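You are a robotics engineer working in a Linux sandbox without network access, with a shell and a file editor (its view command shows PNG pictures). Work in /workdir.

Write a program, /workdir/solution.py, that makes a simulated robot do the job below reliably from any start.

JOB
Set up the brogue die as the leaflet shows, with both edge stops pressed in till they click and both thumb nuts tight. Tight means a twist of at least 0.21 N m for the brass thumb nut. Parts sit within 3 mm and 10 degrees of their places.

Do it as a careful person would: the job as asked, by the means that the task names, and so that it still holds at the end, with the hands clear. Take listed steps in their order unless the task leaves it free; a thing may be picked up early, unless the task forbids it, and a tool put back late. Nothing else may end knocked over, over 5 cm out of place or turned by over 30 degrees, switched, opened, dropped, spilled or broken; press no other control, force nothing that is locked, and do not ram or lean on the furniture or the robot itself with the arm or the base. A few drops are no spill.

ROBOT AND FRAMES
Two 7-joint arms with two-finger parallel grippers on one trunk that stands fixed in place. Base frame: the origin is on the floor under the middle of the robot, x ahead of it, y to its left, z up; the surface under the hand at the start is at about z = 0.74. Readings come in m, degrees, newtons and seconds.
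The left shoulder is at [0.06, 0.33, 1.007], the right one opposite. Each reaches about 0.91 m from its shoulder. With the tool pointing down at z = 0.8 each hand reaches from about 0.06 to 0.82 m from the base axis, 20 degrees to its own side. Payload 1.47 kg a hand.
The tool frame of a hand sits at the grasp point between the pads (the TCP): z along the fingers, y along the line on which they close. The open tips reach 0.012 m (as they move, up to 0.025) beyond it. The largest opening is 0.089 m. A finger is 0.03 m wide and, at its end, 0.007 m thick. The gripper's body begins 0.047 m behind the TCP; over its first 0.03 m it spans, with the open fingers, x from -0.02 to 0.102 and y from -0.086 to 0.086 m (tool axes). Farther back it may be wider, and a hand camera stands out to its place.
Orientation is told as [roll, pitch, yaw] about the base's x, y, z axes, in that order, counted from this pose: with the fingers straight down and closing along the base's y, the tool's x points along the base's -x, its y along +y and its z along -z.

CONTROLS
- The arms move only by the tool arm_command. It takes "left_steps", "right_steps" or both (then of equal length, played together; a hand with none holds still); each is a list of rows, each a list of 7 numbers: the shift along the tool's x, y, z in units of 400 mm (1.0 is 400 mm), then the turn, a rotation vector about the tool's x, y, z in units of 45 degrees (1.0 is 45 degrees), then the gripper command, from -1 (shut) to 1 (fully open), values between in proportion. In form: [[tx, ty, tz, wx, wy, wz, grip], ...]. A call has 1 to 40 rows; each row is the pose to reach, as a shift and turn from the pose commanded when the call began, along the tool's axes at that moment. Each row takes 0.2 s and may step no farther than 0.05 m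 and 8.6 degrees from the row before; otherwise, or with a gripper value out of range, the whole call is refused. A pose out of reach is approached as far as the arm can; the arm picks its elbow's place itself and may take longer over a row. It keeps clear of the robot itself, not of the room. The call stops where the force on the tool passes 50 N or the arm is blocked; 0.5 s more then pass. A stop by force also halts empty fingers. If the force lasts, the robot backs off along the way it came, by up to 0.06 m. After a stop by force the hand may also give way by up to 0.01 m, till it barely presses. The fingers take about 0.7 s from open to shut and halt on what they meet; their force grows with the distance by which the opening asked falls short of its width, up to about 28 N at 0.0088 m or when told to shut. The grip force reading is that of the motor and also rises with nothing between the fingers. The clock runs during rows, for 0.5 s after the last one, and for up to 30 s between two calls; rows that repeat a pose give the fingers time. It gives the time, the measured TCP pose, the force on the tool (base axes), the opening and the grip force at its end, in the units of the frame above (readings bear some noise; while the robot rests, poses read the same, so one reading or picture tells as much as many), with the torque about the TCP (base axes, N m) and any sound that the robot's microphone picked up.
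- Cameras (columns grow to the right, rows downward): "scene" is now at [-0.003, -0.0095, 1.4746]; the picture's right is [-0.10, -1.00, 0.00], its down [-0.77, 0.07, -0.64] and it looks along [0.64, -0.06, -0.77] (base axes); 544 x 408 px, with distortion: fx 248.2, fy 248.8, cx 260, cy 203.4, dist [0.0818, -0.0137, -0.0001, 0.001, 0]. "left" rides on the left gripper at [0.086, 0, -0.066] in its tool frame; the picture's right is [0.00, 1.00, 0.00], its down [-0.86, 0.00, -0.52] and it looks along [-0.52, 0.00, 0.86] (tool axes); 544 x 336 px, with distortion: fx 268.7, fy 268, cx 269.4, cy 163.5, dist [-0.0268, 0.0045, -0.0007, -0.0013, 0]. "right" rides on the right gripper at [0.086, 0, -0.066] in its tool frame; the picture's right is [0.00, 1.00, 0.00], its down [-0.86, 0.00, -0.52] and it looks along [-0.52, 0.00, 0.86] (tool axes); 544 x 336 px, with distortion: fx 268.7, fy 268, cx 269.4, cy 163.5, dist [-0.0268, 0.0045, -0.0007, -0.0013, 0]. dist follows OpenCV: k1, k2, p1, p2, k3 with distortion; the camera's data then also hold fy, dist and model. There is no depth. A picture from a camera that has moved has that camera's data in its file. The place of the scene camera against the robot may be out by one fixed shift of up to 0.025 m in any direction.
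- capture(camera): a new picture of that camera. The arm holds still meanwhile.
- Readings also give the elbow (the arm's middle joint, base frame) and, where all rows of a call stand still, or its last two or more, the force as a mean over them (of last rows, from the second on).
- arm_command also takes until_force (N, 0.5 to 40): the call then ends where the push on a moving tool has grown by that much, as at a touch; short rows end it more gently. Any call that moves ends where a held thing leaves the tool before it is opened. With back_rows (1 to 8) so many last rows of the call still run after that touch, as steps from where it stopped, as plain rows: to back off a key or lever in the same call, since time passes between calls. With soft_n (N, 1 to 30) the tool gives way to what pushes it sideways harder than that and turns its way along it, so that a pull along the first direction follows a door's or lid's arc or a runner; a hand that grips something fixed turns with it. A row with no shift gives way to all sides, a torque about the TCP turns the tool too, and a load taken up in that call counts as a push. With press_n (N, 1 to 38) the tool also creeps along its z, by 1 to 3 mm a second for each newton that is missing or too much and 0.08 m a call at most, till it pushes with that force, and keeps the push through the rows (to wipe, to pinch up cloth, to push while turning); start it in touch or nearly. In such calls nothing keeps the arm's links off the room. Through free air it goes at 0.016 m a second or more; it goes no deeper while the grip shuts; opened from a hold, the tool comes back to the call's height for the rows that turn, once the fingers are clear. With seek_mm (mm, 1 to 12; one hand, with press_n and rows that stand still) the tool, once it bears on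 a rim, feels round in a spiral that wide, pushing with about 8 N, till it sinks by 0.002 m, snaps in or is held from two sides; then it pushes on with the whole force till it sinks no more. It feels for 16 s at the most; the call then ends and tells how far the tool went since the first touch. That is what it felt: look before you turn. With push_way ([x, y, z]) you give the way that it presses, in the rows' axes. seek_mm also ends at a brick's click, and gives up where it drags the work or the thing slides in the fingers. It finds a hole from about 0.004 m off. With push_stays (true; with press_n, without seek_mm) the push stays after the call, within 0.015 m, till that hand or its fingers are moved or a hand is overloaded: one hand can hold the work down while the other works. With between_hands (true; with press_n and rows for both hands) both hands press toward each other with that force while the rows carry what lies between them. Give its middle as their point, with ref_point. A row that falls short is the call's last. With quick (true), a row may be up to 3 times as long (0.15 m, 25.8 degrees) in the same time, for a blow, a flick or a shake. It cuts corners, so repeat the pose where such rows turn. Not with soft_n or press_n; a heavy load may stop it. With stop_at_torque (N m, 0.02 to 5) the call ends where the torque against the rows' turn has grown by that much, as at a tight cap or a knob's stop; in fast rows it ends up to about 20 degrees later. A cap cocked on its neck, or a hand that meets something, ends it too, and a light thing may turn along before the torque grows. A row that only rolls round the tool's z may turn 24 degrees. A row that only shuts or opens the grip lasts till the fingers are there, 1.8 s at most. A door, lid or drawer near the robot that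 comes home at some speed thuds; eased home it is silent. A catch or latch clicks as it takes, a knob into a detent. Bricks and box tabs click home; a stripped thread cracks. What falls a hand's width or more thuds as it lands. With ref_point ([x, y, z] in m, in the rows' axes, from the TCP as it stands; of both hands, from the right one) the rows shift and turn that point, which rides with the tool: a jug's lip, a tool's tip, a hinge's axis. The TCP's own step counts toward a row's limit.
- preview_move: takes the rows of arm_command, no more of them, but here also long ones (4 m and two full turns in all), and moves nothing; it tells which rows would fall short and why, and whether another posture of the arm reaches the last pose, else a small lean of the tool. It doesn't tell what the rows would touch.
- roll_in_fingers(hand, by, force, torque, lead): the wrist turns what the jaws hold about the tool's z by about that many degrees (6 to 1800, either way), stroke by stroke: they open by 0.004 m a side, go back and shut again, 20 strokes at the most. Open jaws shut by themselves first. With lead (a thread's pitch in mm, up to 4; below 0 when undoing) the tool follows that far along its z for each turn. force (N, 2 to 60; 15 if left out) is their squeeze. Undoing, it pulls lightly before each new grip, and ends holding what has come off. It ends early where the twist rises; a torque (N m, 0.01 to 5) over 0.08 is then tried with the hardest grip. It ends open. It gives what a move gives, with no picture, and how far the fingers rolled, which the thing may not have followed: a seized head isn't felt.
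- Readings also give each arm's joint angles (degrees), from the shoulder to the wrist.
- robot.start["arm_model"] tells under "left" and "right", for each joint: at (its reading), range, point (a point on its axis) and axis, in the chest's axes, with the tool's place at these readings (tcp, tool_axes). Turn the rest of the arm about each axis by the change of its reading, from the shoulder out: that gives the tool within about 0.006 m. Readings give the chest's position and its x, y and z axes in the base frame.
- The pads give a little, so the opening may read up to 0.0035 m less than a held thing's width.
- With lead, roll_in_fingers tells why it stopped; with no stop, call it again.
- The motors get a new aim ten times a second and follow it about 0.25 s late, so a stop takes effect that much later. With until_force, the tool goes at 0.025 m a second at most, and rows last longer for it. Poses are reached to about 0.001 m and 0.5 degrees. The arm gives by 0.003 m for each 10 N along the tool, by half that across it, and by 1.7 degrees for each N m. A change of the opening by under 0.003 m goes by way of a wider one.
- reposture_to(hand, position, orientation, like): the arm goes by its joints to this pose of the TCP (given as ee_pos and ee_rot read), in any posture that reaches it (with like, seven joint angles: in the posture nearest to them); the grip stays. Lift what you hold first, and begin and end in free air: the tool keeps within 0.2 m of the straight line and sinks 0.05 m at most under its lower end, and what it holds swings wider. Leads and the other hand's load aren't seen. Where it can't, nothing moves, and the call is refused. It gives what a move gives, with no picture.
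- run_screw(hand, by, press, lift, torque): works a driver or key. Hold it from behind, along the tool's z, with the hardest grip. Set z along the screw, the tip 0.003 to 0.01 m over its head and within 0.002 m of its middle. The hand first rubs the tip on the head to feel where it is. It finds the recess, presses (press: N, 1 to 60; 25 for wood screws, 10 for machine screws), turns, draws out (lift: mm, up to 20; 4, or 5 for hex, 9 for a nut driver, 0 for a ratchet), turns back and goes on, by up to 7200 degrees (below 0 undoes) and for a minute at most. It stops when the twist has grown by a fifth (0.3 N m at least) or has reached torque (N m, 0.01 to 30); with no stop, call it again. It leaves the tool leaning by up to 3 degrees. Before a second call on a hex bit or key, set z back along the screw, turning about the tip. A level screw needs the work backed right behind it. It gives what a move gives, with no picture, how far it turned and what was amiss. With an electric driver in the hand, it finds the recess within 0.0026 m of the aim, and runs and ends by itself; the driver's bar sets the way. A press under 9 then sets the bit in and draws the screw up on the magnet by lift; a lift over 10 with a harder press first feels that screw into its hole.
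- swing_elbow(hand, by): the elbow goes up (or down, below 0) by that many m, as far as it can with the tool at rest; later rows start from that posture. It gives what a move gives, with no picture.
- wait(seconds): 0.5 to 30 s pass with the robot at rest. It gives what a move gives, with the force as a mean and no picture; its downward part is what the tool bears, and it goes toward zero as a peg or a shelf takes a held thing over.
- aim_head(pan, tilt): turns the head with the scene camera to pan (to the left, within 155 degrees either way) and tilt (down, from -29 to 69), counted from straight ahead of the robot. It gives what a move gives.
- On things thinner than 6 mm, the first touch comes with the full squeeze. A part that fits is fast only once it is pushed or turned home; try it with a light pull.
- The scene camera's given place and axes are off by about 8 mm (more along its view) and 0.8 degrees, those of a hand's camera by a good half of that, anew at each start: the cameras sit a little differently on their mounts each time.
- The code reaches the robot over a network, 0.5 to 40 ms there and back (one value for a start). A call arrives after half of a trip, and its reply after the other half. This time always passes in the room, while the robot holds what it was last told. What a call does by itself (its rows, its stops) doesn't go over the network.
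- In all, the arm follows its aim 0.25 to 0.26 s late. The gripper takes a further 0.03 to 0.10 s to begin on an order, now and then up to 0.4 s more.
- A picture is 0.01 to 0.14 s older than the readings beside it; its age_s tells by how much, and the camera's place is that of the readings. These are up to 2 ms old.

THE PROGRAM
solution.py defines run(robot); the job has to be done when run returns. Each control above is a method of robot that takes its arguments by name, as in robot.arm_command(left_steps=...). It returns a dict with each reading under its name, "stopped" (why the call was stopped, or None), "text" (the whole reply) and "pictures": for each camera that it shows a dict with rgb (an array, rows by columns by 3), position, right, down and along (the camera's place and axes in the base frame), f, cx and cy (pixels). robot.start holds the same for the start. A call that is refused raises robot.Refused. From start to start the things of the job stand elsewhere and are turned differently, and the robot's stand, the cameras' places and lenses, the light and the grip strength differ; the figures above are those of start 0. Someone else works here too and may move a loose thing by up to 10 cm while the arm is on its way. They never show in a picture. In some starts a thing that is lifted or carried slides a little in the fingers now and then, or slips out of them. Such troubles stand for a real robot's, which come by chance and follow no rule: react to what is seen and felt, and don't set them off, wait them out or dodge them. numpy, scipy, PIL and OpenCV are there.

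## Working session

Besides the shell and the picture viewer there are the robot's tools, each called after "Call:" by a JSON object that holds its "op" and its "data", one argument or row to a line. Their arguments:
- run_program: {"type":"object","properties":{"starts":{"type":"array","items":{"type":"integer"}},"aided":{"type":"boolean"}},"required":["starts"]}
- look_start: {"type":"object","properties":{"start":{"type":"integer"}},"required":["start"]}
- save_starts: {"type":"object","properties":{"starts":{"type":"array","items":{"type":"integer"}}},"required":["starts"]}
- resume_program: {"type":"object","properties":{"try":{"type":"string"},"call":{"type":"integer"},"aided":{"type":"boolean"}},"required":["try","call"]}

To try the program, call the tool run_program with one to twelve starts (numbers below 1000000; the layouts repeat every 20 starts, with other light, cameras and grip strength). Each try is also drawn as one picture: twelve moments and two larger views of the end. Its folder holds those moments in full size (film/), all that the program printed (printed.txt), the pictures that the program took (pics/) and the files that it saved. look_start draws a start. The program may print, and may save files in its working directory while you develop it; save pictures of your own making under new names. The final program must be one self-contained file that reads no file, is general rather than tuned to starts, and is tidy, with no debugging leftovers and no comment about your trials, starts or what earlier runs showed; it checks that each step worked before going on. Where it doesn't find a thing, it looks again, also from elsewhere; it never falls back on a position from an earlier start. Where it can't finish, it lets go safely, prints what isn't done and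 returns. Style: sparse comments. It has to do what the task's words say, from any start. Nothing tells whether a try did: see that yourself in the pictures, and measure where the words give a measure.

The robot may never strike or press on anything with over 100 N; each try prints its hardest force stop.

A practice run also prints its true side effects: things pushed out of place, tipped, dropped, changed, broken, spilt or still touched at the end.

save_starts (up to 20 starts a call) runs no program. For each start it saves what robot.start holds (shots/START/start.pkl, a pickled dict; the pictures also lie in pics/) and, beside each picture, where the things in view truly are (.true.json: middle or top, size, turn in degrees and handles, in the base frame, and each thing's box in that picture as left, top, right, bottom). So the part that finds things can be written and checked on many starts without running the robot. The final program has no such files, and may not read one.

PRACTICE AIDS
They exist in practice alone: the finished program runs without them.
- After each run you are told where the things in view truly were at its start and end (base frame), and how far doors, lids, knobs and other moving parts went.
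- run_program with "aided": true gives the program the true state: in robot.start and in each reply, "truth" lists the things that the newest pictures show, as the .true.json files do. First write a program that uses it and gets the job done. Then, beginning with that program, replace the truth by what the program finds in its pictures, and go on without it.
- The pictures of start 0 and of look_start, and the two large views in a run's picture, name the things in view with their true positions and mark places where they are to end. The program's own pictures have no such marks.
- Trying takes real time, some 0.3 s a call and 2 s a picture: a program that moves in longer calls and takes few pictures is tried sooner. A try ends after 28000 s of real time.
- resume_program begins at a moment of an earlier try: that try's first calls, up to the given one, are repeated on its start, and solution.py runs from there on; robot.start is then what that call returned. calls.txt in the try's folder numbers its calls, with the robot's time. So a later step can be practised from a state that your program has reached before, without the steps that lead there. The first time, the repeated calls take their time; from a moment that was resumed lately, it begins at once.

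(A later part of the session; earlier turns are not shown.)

View /workdir/dev/r_a.png

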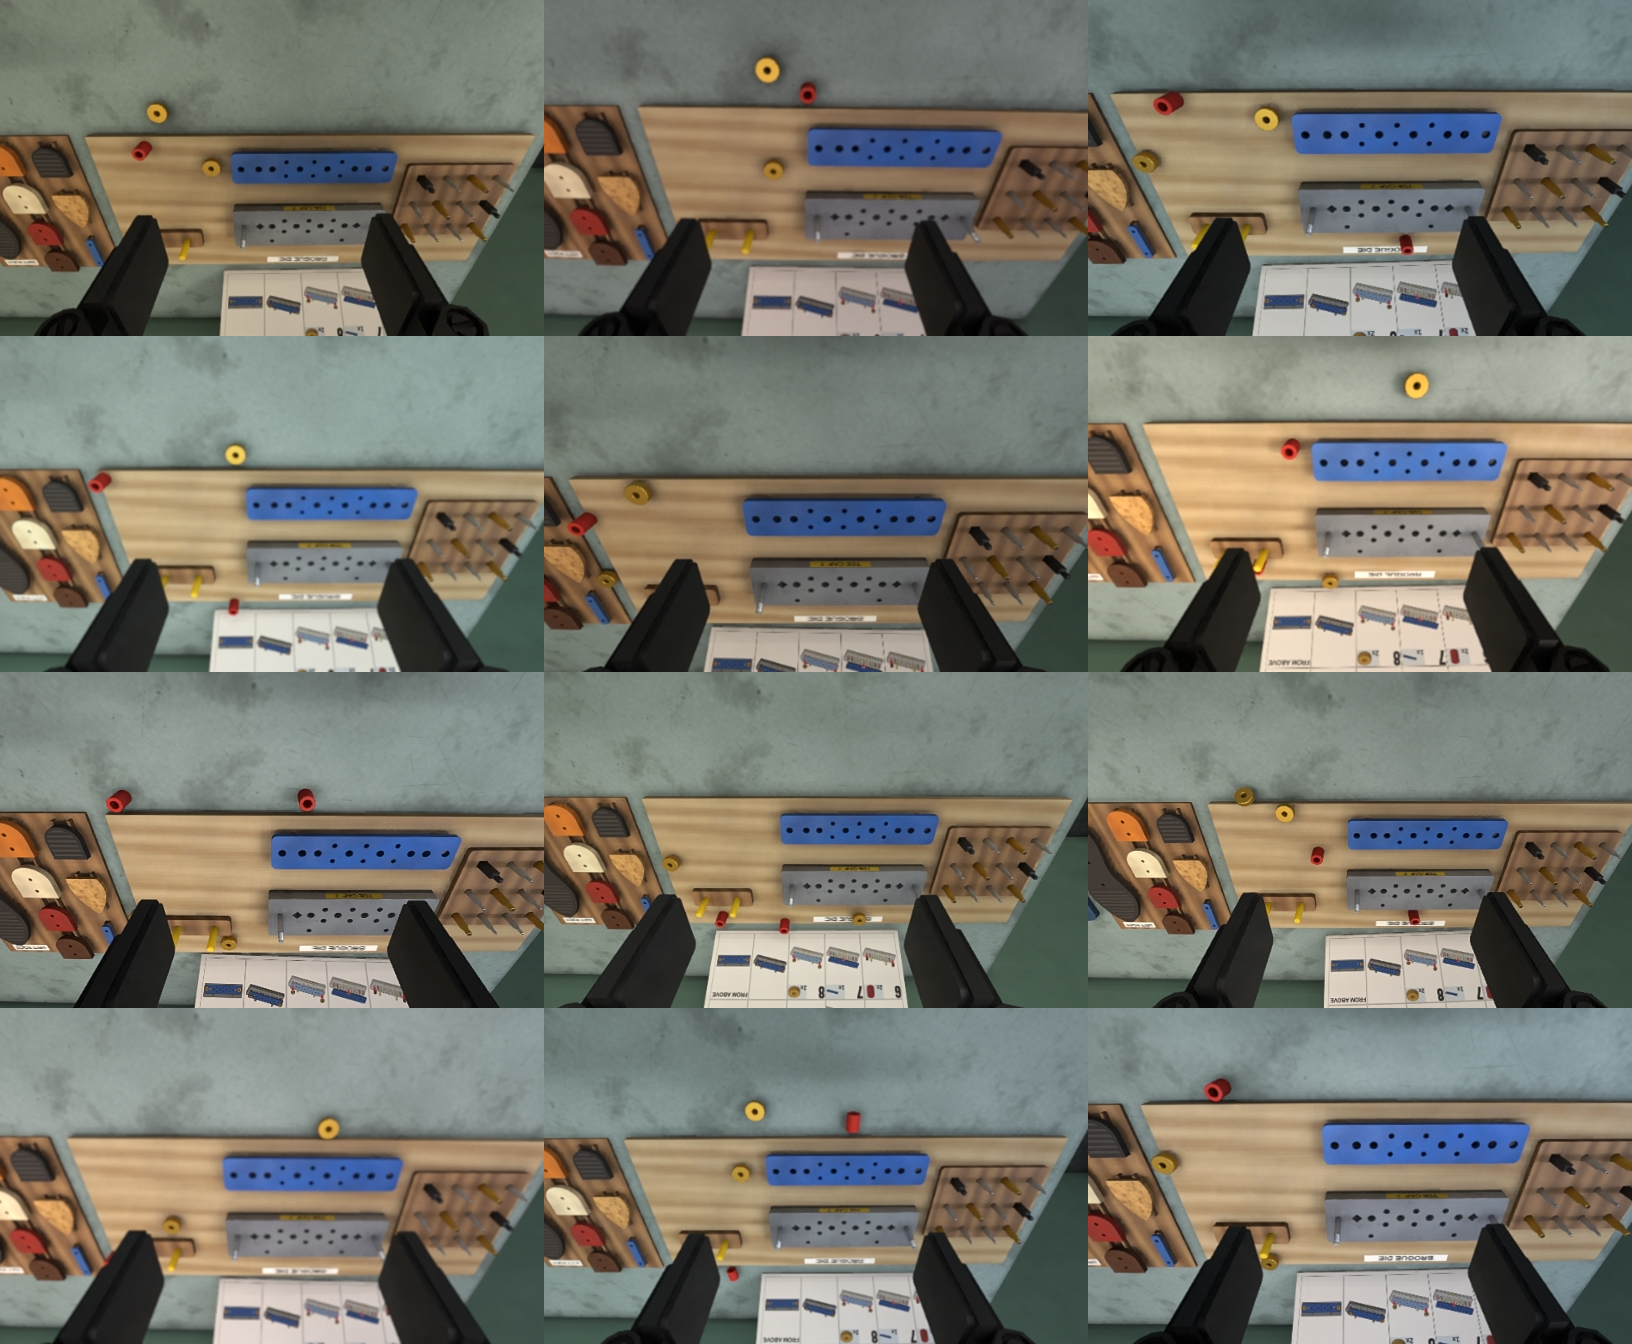

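View /workdir/dev/s_a.png

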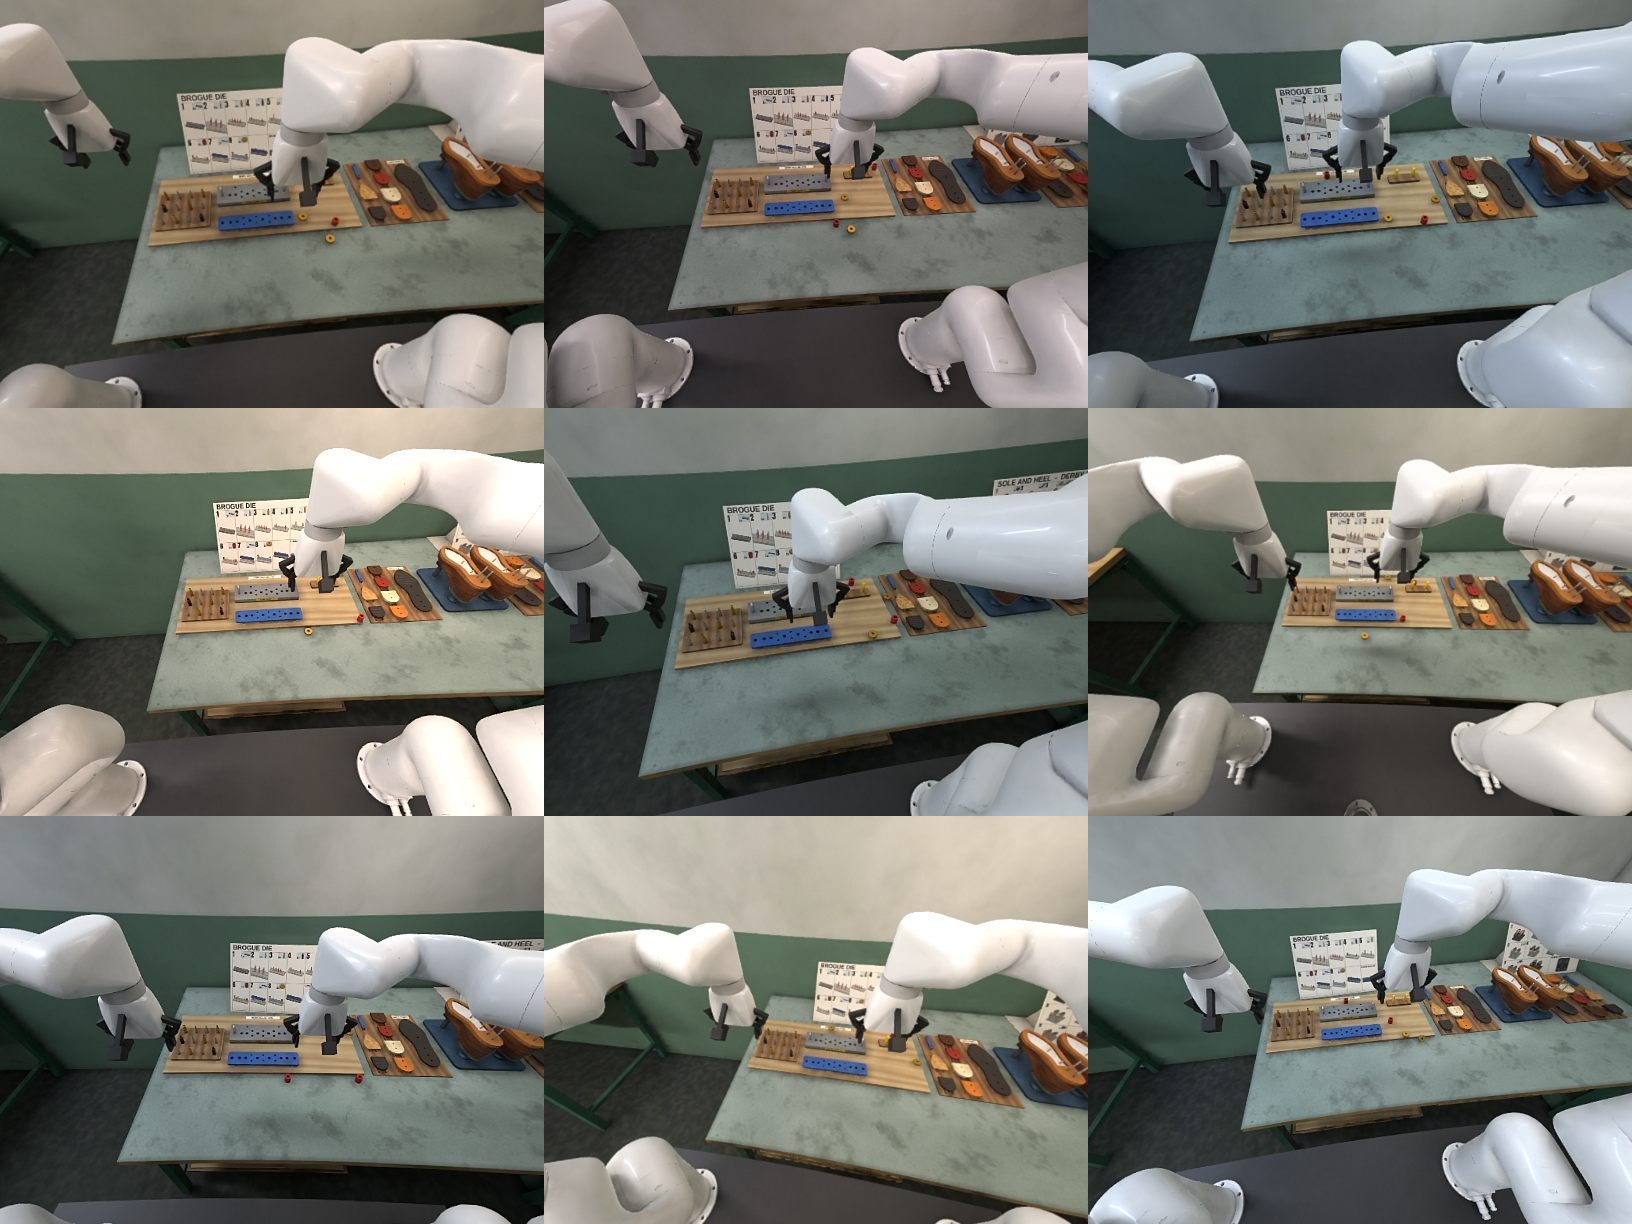

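```bash
cd /workdir; cat > dev/base.py <<'E'
import numpy as np, cv2, pickle
from scipy.spatial.transform import Rotation as Rot
R0=np.diag([-1.,1,-1])
def rot(rpy): return Rot.from_euler('xyz',rpy,degrees=True).as_matrix()@R0
class Bot:
    def __init__(s,robot):
        s.r=robot; s.last=robot.start; s.grip={'left':1,'right':1}; s.n=0
    def pose(s,h): return np.array(s.last[h+'_ee_pos']),rot(s.last[h+'_ee_rot'])
    def rows(s,h,p,R,g,step=0.045,ang=8):
        p0,Rr=s.pose(h)
        d=Rr.T@(np.array(p)-p0); w=Rot.from_matrix(Rr.T@R).as_rotvec(degrees=True)
        n=int(max(1,np.ceil(np.linalg.norm(d)/step),np.ceil(np.linalg.norm(w)/ang)))
        return [[*(d*i/n/0.4),*(w*i/n/45),g] for i in range(1,n+1)]
    def move(s,h,p,rpy=(0,0,0),g=None,step=0.045,ang=8,hold=0,**kw):
        if g is not None: s.grip[h]=g
        rows=s.rows(h,p,rot(rpy),s.grip[h],step,ang); rows+= [rows[-1]]*hold
        rows=[[float(v) for v in r] for r in rows]
        s.last=s.r.arm_command(**{h+'_steps':rows},**kw)
        l=s.last
        print('move',h,np.round(p,4),rpy,'->',l[h+'_ee_pos'],l[h+'_ee_rot'],'F',l[h+'_wrist_force'],'T',l[h+'_ft_torque'],'w',l[h+'_grip_width'],l[h+'_grip_force'],l['stopped'],list(l.get('pictures',{})))
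        return l
    def snap(s,c,name):
        r=s.r.capture(camera=c)
        pickle.dump(r,open(name+'.pkl','wb'))
        return r
E
cat dev/base.py > solution.py; cat >> solution.py <<'E'
def run(robot):
    b=Bot(robot)
    print(robot.start.get('truth'))
    l=b.move('right',[0.62,0.0,1.05],(0,-35,0)); print(l['text']); print(l.keys())
    r=b.snap('right','a0'); print(r['text'],r.keys(),r.get('truth'))
    for i,(y,z) in enumerate([(0.08,0.98),(-0.03,0.98),(-0.12,0.98),(-0.12,0.86),(-0.03,0.86),(0.08,0.86)]):
        b.move('right',[0.76,y,z+0.02],(0,-35,0)); b.snap('right',f'l{i}')
    b.move('right',[0.66,-0.03,0.93],(0,0,0)); b.snap('right','d0')
    b.move('right',[0.68,-0.03,0.90],(0,25,0)); b.snap('right','d1')
    b.move('right',[0.66,-0.10,0.86],(0,25,0)); b.snap('right','d2')
    b.move('right',[0.60,-0.10,0.86],(0,0,0)); b.snap('right','d3')
    b.move('right',[0.66,-0.28,0.86],(0,0,0)); b.snap('right','s0')
    b.move('right',[0.50,-0.28,0.86],(0,0,0)); b.snap('right','s1')
    b.move('right',[0.45,-0.35,1.0],(0,0,0))
    b.move('left',[0.58,0.22,0.87],(0,0,0)); b.snap('left','p0')
    b.move('left',[0.56,0.22,0.85],(0,-25,0)); b.snap('left','p1')
    b.snap('scene','sc')
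E
```

```text
(no output)
```

Call:
{"op": "run_program", "data": {
  "starts": [0],
  "aided": true
}}

```text
start 0: the program ran to its end; ended at 28 s after 32 calls; force stops 0; side effects: none; picture: runs/003_start0/film.png
truly, at the start (base frame, m): large punch middle [0.54, 0.244, 0.778], turned -90.0 degrees; large punch middle [0.595, 0.2, 0.778], turned -90.0 degrees; large punch middle [0.65, 0.288, 0.778], turned -90.0 degrees; large punch middle [0.65, 0.156, 0.778], turned -90.0 degrees; small punch middle [0.54, 0.288, 0.778], turned -90.0 degrees; small punch middle [0.54, 0.2, 0.778], turned -90.0 degrees; small punch middle [0.595, 0.244, 0.778], turned -90.0 degrees; small punch middle [0.595, 0.156, 0.778], turned -90.0 degrees; small punch middle [0.65, 0.244, 0.778], turned -90.0 degrees; small punch middle [0.65, 0.2, 0.778], turned -90.0 degrees; diamond punch middle [0.54, 0.156, 0.778], turned -90.0 degrees; diamond punch middle [0.595, 0.288, 0.778], turned -90.0 degrees; blue stripper plate middle [0.515, -0.03, 0.768], turned -90.0 degrees; red rubber spring middle [0.482, -0.297, 0.768], turned 78.0 degrees; brass thumb nut middle [0.515, -0.194, 0.762], turned 61.0 degrees; yellow edge stop middle [0.68, -0.258, 0.781], turned -90.0 degrees
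truly, at the end (base frame, m): large punch middle [0.54, 0.244, 0.778], turned -90.0 degrees; large punch middle [0.595, 0.2, 0.778], turned -90.0 degrees; large punch middle [0.65, 0.288, 0.778], turned -90.0 degrees; large punch middle [0.65, 0.156, 0.778], turned -90.0 degrees; small punch middle [0.54, 0.288, 0.778], turned -90.0 degrees; small punch middle [0.54, 0.2, 0.778], turned -90.0 degrees; small punch middle [0.595, 0.244, 0.778], turned -90.0 degrees; small punch middle [0.595, 0.156, 0.778], turned -90.0 degrees; small punch middle [0.65, 0.244, 0.778], turned -90.0 degrees; small punch middle [0.65, 0.2, 0.778], turned -90.0 degrees; diamond punch middle [0.54, 0.156, 0.778], turned -90.0 degrees; diamond punch middle [0.595, 0.288, 0.778], turned -90.0 degrees; blue stripper plate middle [0.515, -0.03, 0.768], turned -90.0 degrees; red rubber spring middle [0.482, -0.297, 0.768], turned 78.0 degrees; red rubber spring middle [0.728, -0.355, 0.768], turned 0.0 degrees; brass thumb nut middle [0.515, -0.194, 0.762], turned 61.0 degrees
red rubber spring', 'centre': [0.728, -0.355, 0.768], 'size': [0.021, 0.021, 0.028], 'yaw': 0.0, 'tilt': 0, 'foot_top_z': [0.754, 0.782]}, {'name': 'brass thumb nut', 'centre': [0.515, -0.194, 0.762], 'size': [0.03, 0.03, 0.016], 'yaw': 61.0, 'tilt': 0, 'foot_top_z': [0.754, 0.77]}]
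move right [0.76 0.08 1.  ] (0, -35, 0) -> [0.7583, 0.0796, 1.0002] [0.1, -34.9, -0.1] F [0.0, 0.0, -0.6] T [0.0, -0.02, 0.0] w 0.089 0.0 None []
move right [ 0.76 -0.03  1.  ] (0, -35, 0) -> [0.7608, -0.0285, 0.9989] [-0.4, -35.1, 0.3] F [0.4, 0.8, -0.5] T [0.01, 0.0, -0.01] w 0.089 0.1 None []
move right [ 0.76 -0.12  1.  ] (0, -35, 0) -> [0.7606, -0.1212, 1.0003] [0.0, -35.2, 0.1] F [0.9, -0.3, 0.8] T [0.05, 0.05, 0.05] w 0.089 0.0 None []
move right [ 0.76 -0.12  0.88] (0, -35, 0) -> [0.7605, -0.1203, 0.8811] [0.3, -34.9, 0.0] F [-0.2, 0.1, -0.5] T [0.01, 0.03, 0.01] w 0.089 0.0 None []
move right [ 0.76 -0.03  0.88] (0, -35, 0) -> [0.7595, -0.0303, 0.8797] [-0.2, -34.8, 0.0] F [-0.5, 0.3, 1.1] T [0.01, 0.0, -0.05] w 0.089 0.1 None []
move right [0.76 0.08 0.88] (0, -35, 0) -> [0.76, 0.0811, 0.8793] [-0.2, -35.0, 0.1] F [-0.9, 1.0, 0.0] T [-0.02, -0.01, -0.02] w 0.089 0.1 None []
move right [ 0.66 -0.03  0.93] (0, 0, 0) -> [0.66, -0.0315, 0.9301] [0.2, -0.2, 0.0] F [0.2, -0.6, 1.4] T [0.01, -0.05, -0.02] w 0.089 0.1 None []
move right [ 0.68 -0.03  0.9 ] (0, 25, 0) -> [0.6648, -0.03, 0.9204] [0.3, 7.0, 0.1] F [-0.6, 0.5, -0.4] T [0.01, -0.02, -0.01] w 0.089 0.1 None []
move right [ 0.66 -0.1   0.86] (0, 25, 0) -> [0.6626, -0.0386, 0.913] [0.1, 9.0, 0.0] F [1.1, -0.3, 0.9] T [-0.02, 0.0, 0.01] w 0.089 0.1 None []
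move right [ 0.6  -0.1   0.86] (0, 0, 0) -> [0.6007, -0.0984, 0.8604] [0.1, 0.0, -0.1] F [-0.3, -0.6, -0.2] T [0.0, -0.01, 0.0] w 0.089 0.0 None []
move right [ 0.66 -0.28  0.86] (0, 0, 0) -> [0.6604, -0.2812, 0.8595] [0.1, 0.0, -0.1] F [1.0, -0.1, 0.2] T [0.0, 0.0, 0.01] w 0.089 0.1 None []
move right [ 0.5  -0.28  0.86] (0, 0, 0) -> [0.5002, -0.2815, 0.8597] [0.1, 0.0, -0.1] F [0.5, 0.3, -0.6] T [-0.01, -0.01, -0.01] w 0.089 0.0 None []
move right [ 0.45 -0.35  1.  ] (0, 0, 0) -> [0.4497, -0.3482, 1.0] [-0.2, -0.1, 0.4] F [0.9, 0.1, 0.6] T [-0.05, 0.0, 0.0] w 0.089 0.1 None []
move left [0.58 0.22 0.87] (0, 0, 0) -> [0.5796, 0.2208, 0.8688] [0.1, 0.1, 0.1] F [1.3, -0.7, -0.6] T [0.02, 0.01, 0.05] w 0.089 0.1 None []
move left [0.56 0.22 0.85] (0, -25, 0) -> [0.5605, 0.2187, 0.8512] [-0.1, -25.0, -0.1] F [-0.5, -0.9, -1.2] T [0.01, -0.02, 0.04] w 0.089 0.0 None []
```

```bash
cd /workdir; ls -R runs/003_start0 | head -80; head -c 3000 runs/003_start0/printed.txt | cut -c1-600; cat runs/003_start0/calls.txt | cut -c1-200
```

```text
runs/003_start0:
a0.pkl
calls.txt
d0.pkl
d1.pkl
d2.pkl
d3.pkl
film
film.png
l0.pkl
l1.pkl
l2.pkl
l3.pkl
l4.pkl
l5.pkl
p0.pkl
p1.pkl
pics
printed.txt
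s0.pkl
s1.pkl
sc.pkl
solution.py

runs/003_start0/film:
00_0s.png
01_6s.png
02_6s.png
03_11s.png
04_11s.png
05_17s.png
06_17s.png
07_24s.png
08_24s.png
09_28s.png
10_28s.png
11_28s.png

runs/003_start0/pics:
000_left.json
000_left.png
000_right.json
000_right.png
000_scene.json
000_scene.png
002_right.json
002_right.png
004_right.json
004_right.png
007_right.json
007_right.png
009_right.json
009_right.png
011_right.json
011_right.png
014_right.json
014_right.png
016_right.json
016_right.png
018_right.json
018_right.png
020_right.json
020_right.png
023_right.json
023_right.png
025_right.json
025_right.png
027_right.json
027_right.png
030_right.json
030_right.png
033_left.json
033_left.png
035_left.json
035_left.png
036_scene.json
036_scene.png
[{'name': 'large punch', 'centre': [0.54, 0.244, 0.778], 'size': [0.012, 0.012, 0.049], 'yaw': -90.0, 'tilt': 0, 'foot_top_z': [0.754, 0.803]}, {'name': 'large punch', 'centre': [0.595, 0.2, 0.778], 'size': [0.012, 0.012, 0.049], 'yaw': -90.0, 'tilt': 0, 'foot_top_z': [0.754, 0.803]}, {'name': 'large punch', 'centre': [0.65, 0.288, 0.778], 'size': [0.012, 0.012, 0.049], 'yaw': -90.0, 'tilt': 0, 'foot_top_z': [0.754, 0.803]}, {'name': 'large punch', 'centre': [0.65, 0.156, 0.778], 'size': [0.012, 0.012, 0.049], 'yaw': -90.0, 'tilt': 0, 'foot_top_z': [0.754, 0.803]}, {'name': 'small punch', 'cen
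move right [0.62 0.   1.05] (0, -35, 0) -> [0.6206, 0.0007, 1.0508] [0.1, -35.0, -0.2] F [0.1, 0.5, 0.6] T [-0.05, 0.01, -0.03] w 0.089 0.0 None []
time_s: 2.5
left_ee_pos: [0.5599, 0.3508, 1.0341]
left_ee_rot: [0.0, -0.1, 0.1]
left_wrist_force: [-0.3, -0.1, 0.1]
left_ft_torque: [-0.02, -0.01, 0.01]
left_grip_width: 0.089
left_grip_force: 0.1
left_joint angles: [107.1, -44.9, -80.8, 97.9, -44.2, 90.8, -150.8]
left_elbow: [0.1689, 0.5081, 1.2183]
right_ee_pos: [0.6206, 0.0007, 1.0508]
right_ee_rot: [0.1, -35.0, -0.2]
right_wrist_force: [0.1, 0.5, 0.6]
right_ft_torque: [-0.05, 0.01, -0.03]
right_grip_width: 0.089
right_grip_force: 0.0
right_joint angles: [45.0, 13.8, -10.8, 98.1
1 2.5 s arm_command
2 2.5 s capture
3 4.1 s arm_command
4 4.2 s capture
5 6.1 s arm_command
6 6.1 s capture
7 7.4 s arm_command
8 7.5 s capture
9 9.4 s arm_command
10 9.4 s capture
11 11.3 s arm_command
12 11.3 s capture
13 12.6 s arm_command
14 12.7 s capture
15 14.4 s arm_command
16 14.4 s capture
17 16.2 s arm_command
18 16.3 s capture
19 17.2 s arm_command
20 17.2 s capture
21 19.4 s arm_command
22 19.4 s capture
23 21.7 s arm_command
24 21.8 s capture
25 23.9 s arm_command
26 23.9 s capture
27 25.3 s arm_command
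28 26.8 s arm_command
29 26.8 s capture
30 28.2 s arm_command
31 28.2 s capture
32 28.3 s capture
```

```bash
cd /workdir; cat > dev/g.py <<'E'
import sys,cv2,numpy as np
def grid(files,out,n=2,scale=1.0,flip=False):
    ims=[cv2.imread(f) if isinstance(f,str) else f for f in files]
    if flip: ims=[i[::-1,::-1] for i in ims]
    ims=[cv2.resize(i,None,fx=scale,fy=scale,interpolation=cv2.INTER_CUBIC) for i in ims]
    H=max(i.shape[0] for i in ims);W=max(i.shape[1] for i in ims)
    ims=[cv2.copyMakeBorder(i,0,H-i.shape[0],0,W-i.shape[1],cv2.BORDER_CONSTANT) for i in ims]
    while len(ims)%n: ims.append(np.zeros_like(ims[0]))
    cv2.imwrite(out,np.vstack([np.hstack(ims[i:i+n]) for i in range(0,len(ims),n)]))
if __name__=='__main__':
    grid(sys.argv[5:],sys.argv[1],int(sys.argv[2]),float(sys.argv[3]),bool(int(sys.argv[4])))
E
P=runs/003_start0/pics; python3 dev/g.py dev/v.png 1 2.8 1 $P/002_right.png;  python3 dev/g.py dev/v2.png 2 1.6 1 $P/004_right.png $P/007_right.png $P/009_right.png $P/011_right.png $P/014_right.png $P/016_right.png
```

```text
(no output)
```

View /workdir/dev/v.png

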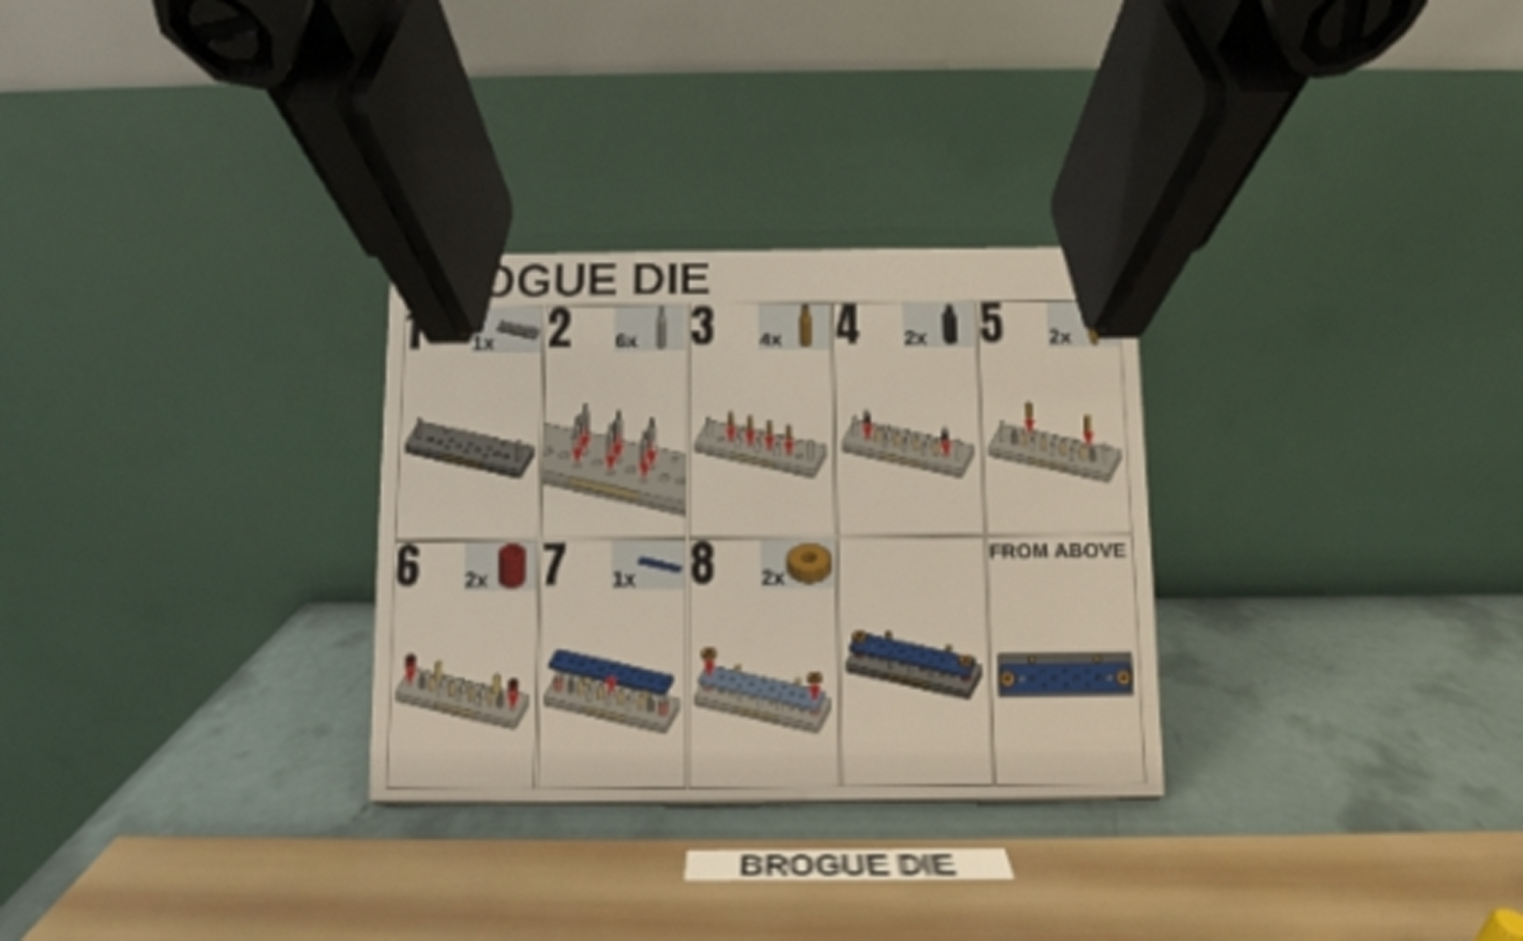

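View /workdir/dev/v2.png

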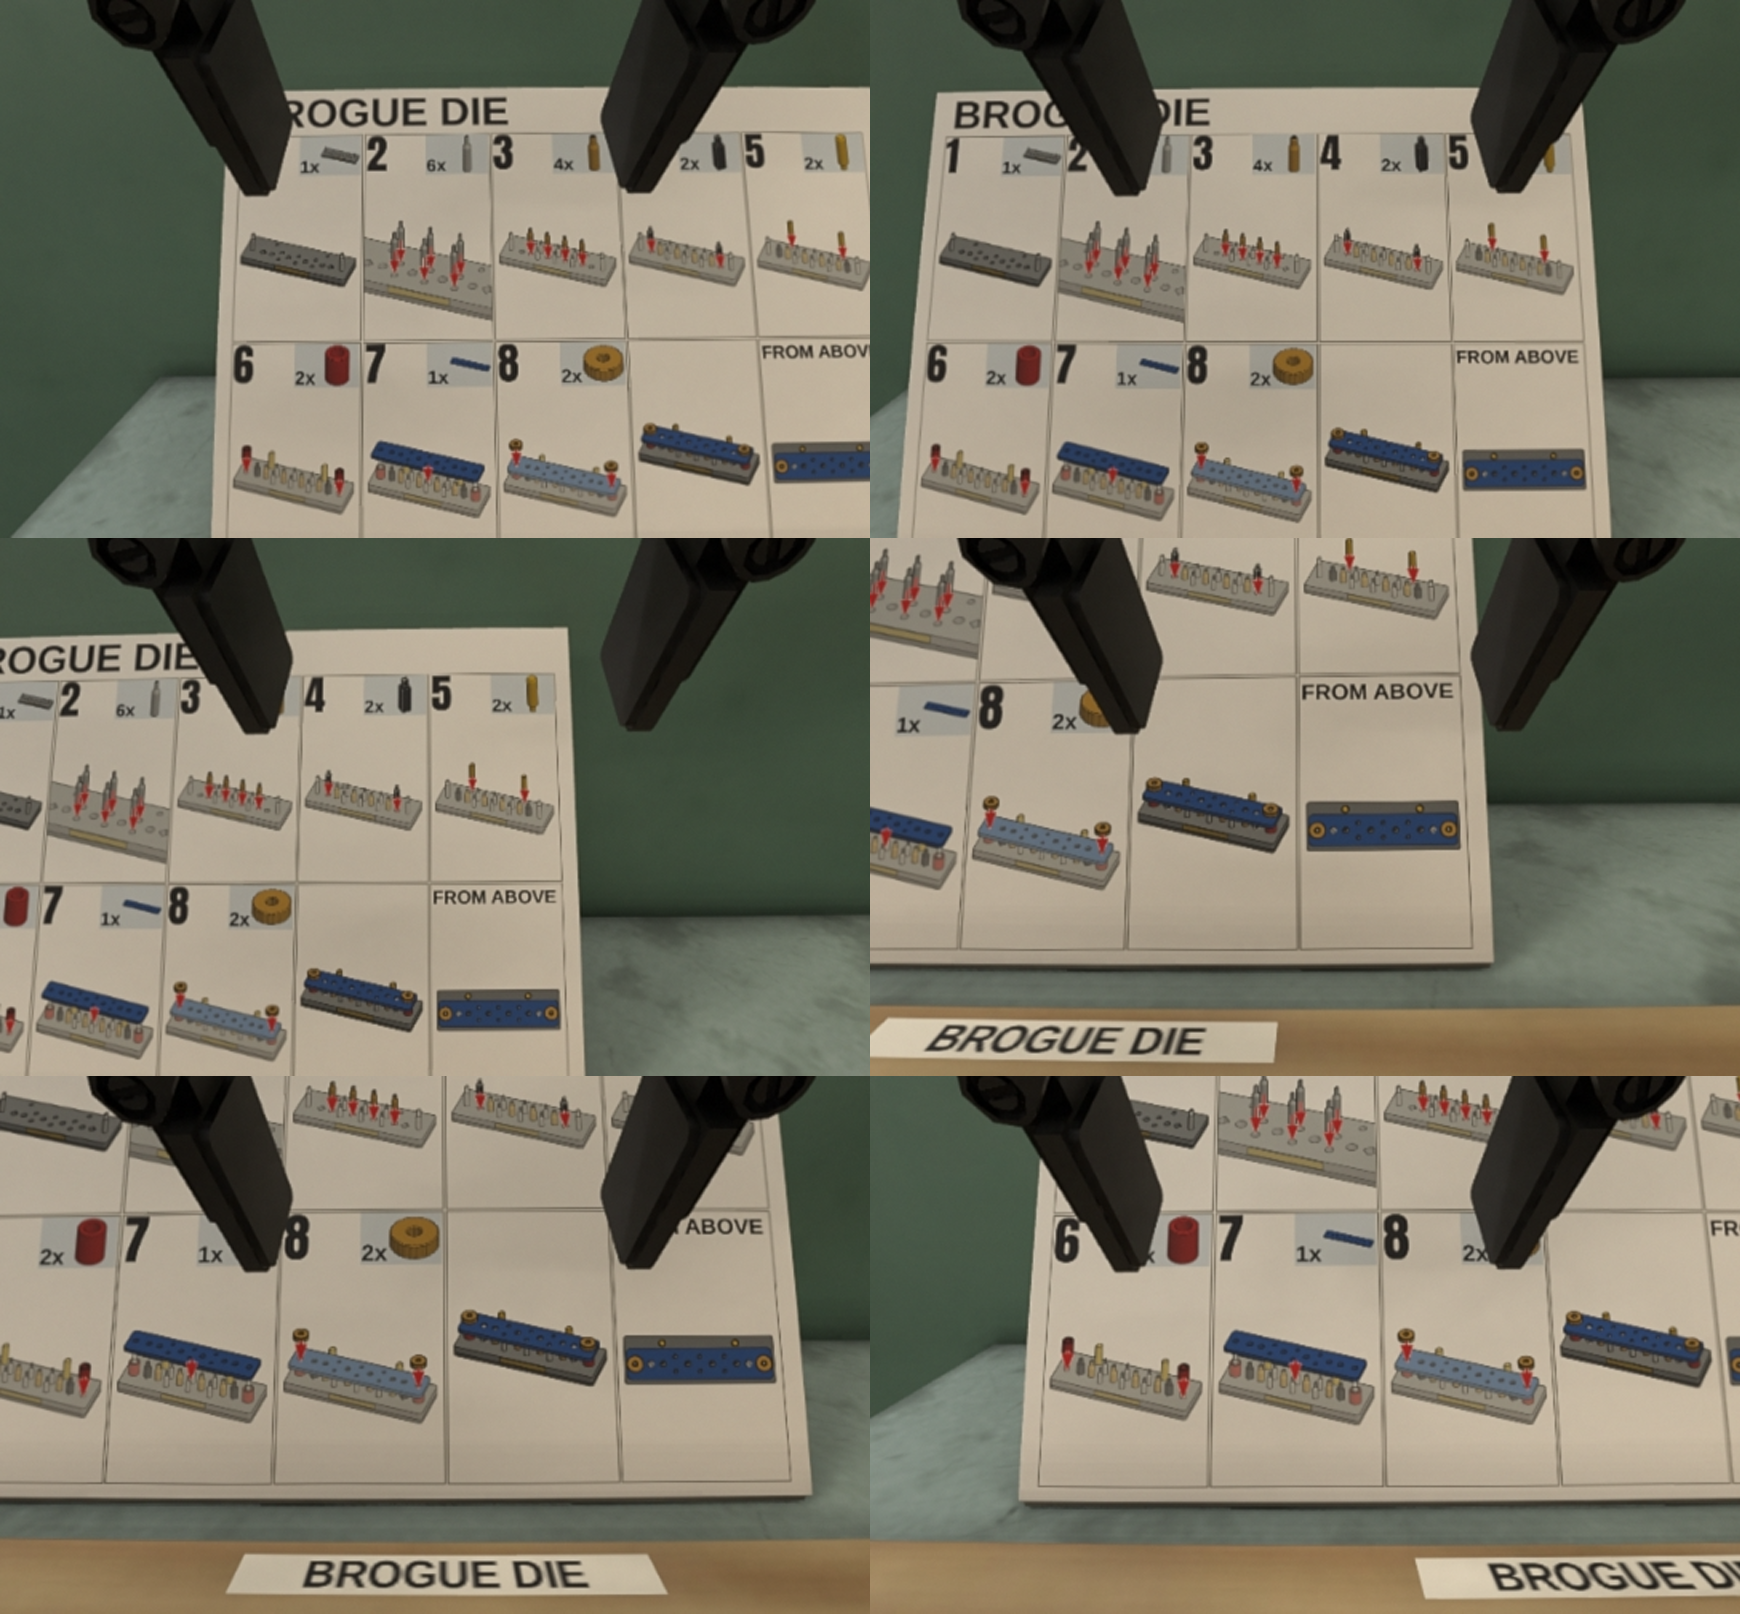

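```bash
cd /workdir; P=runs/003_start0/pics; python3 dev/g.py dev/v2.png 2 1.7 1 $P/018_right.png $P/020_right.png $P/025_right.png $P/027_right.png $P/033_left.png $P/035_left.png
```

```text
(no output)
```

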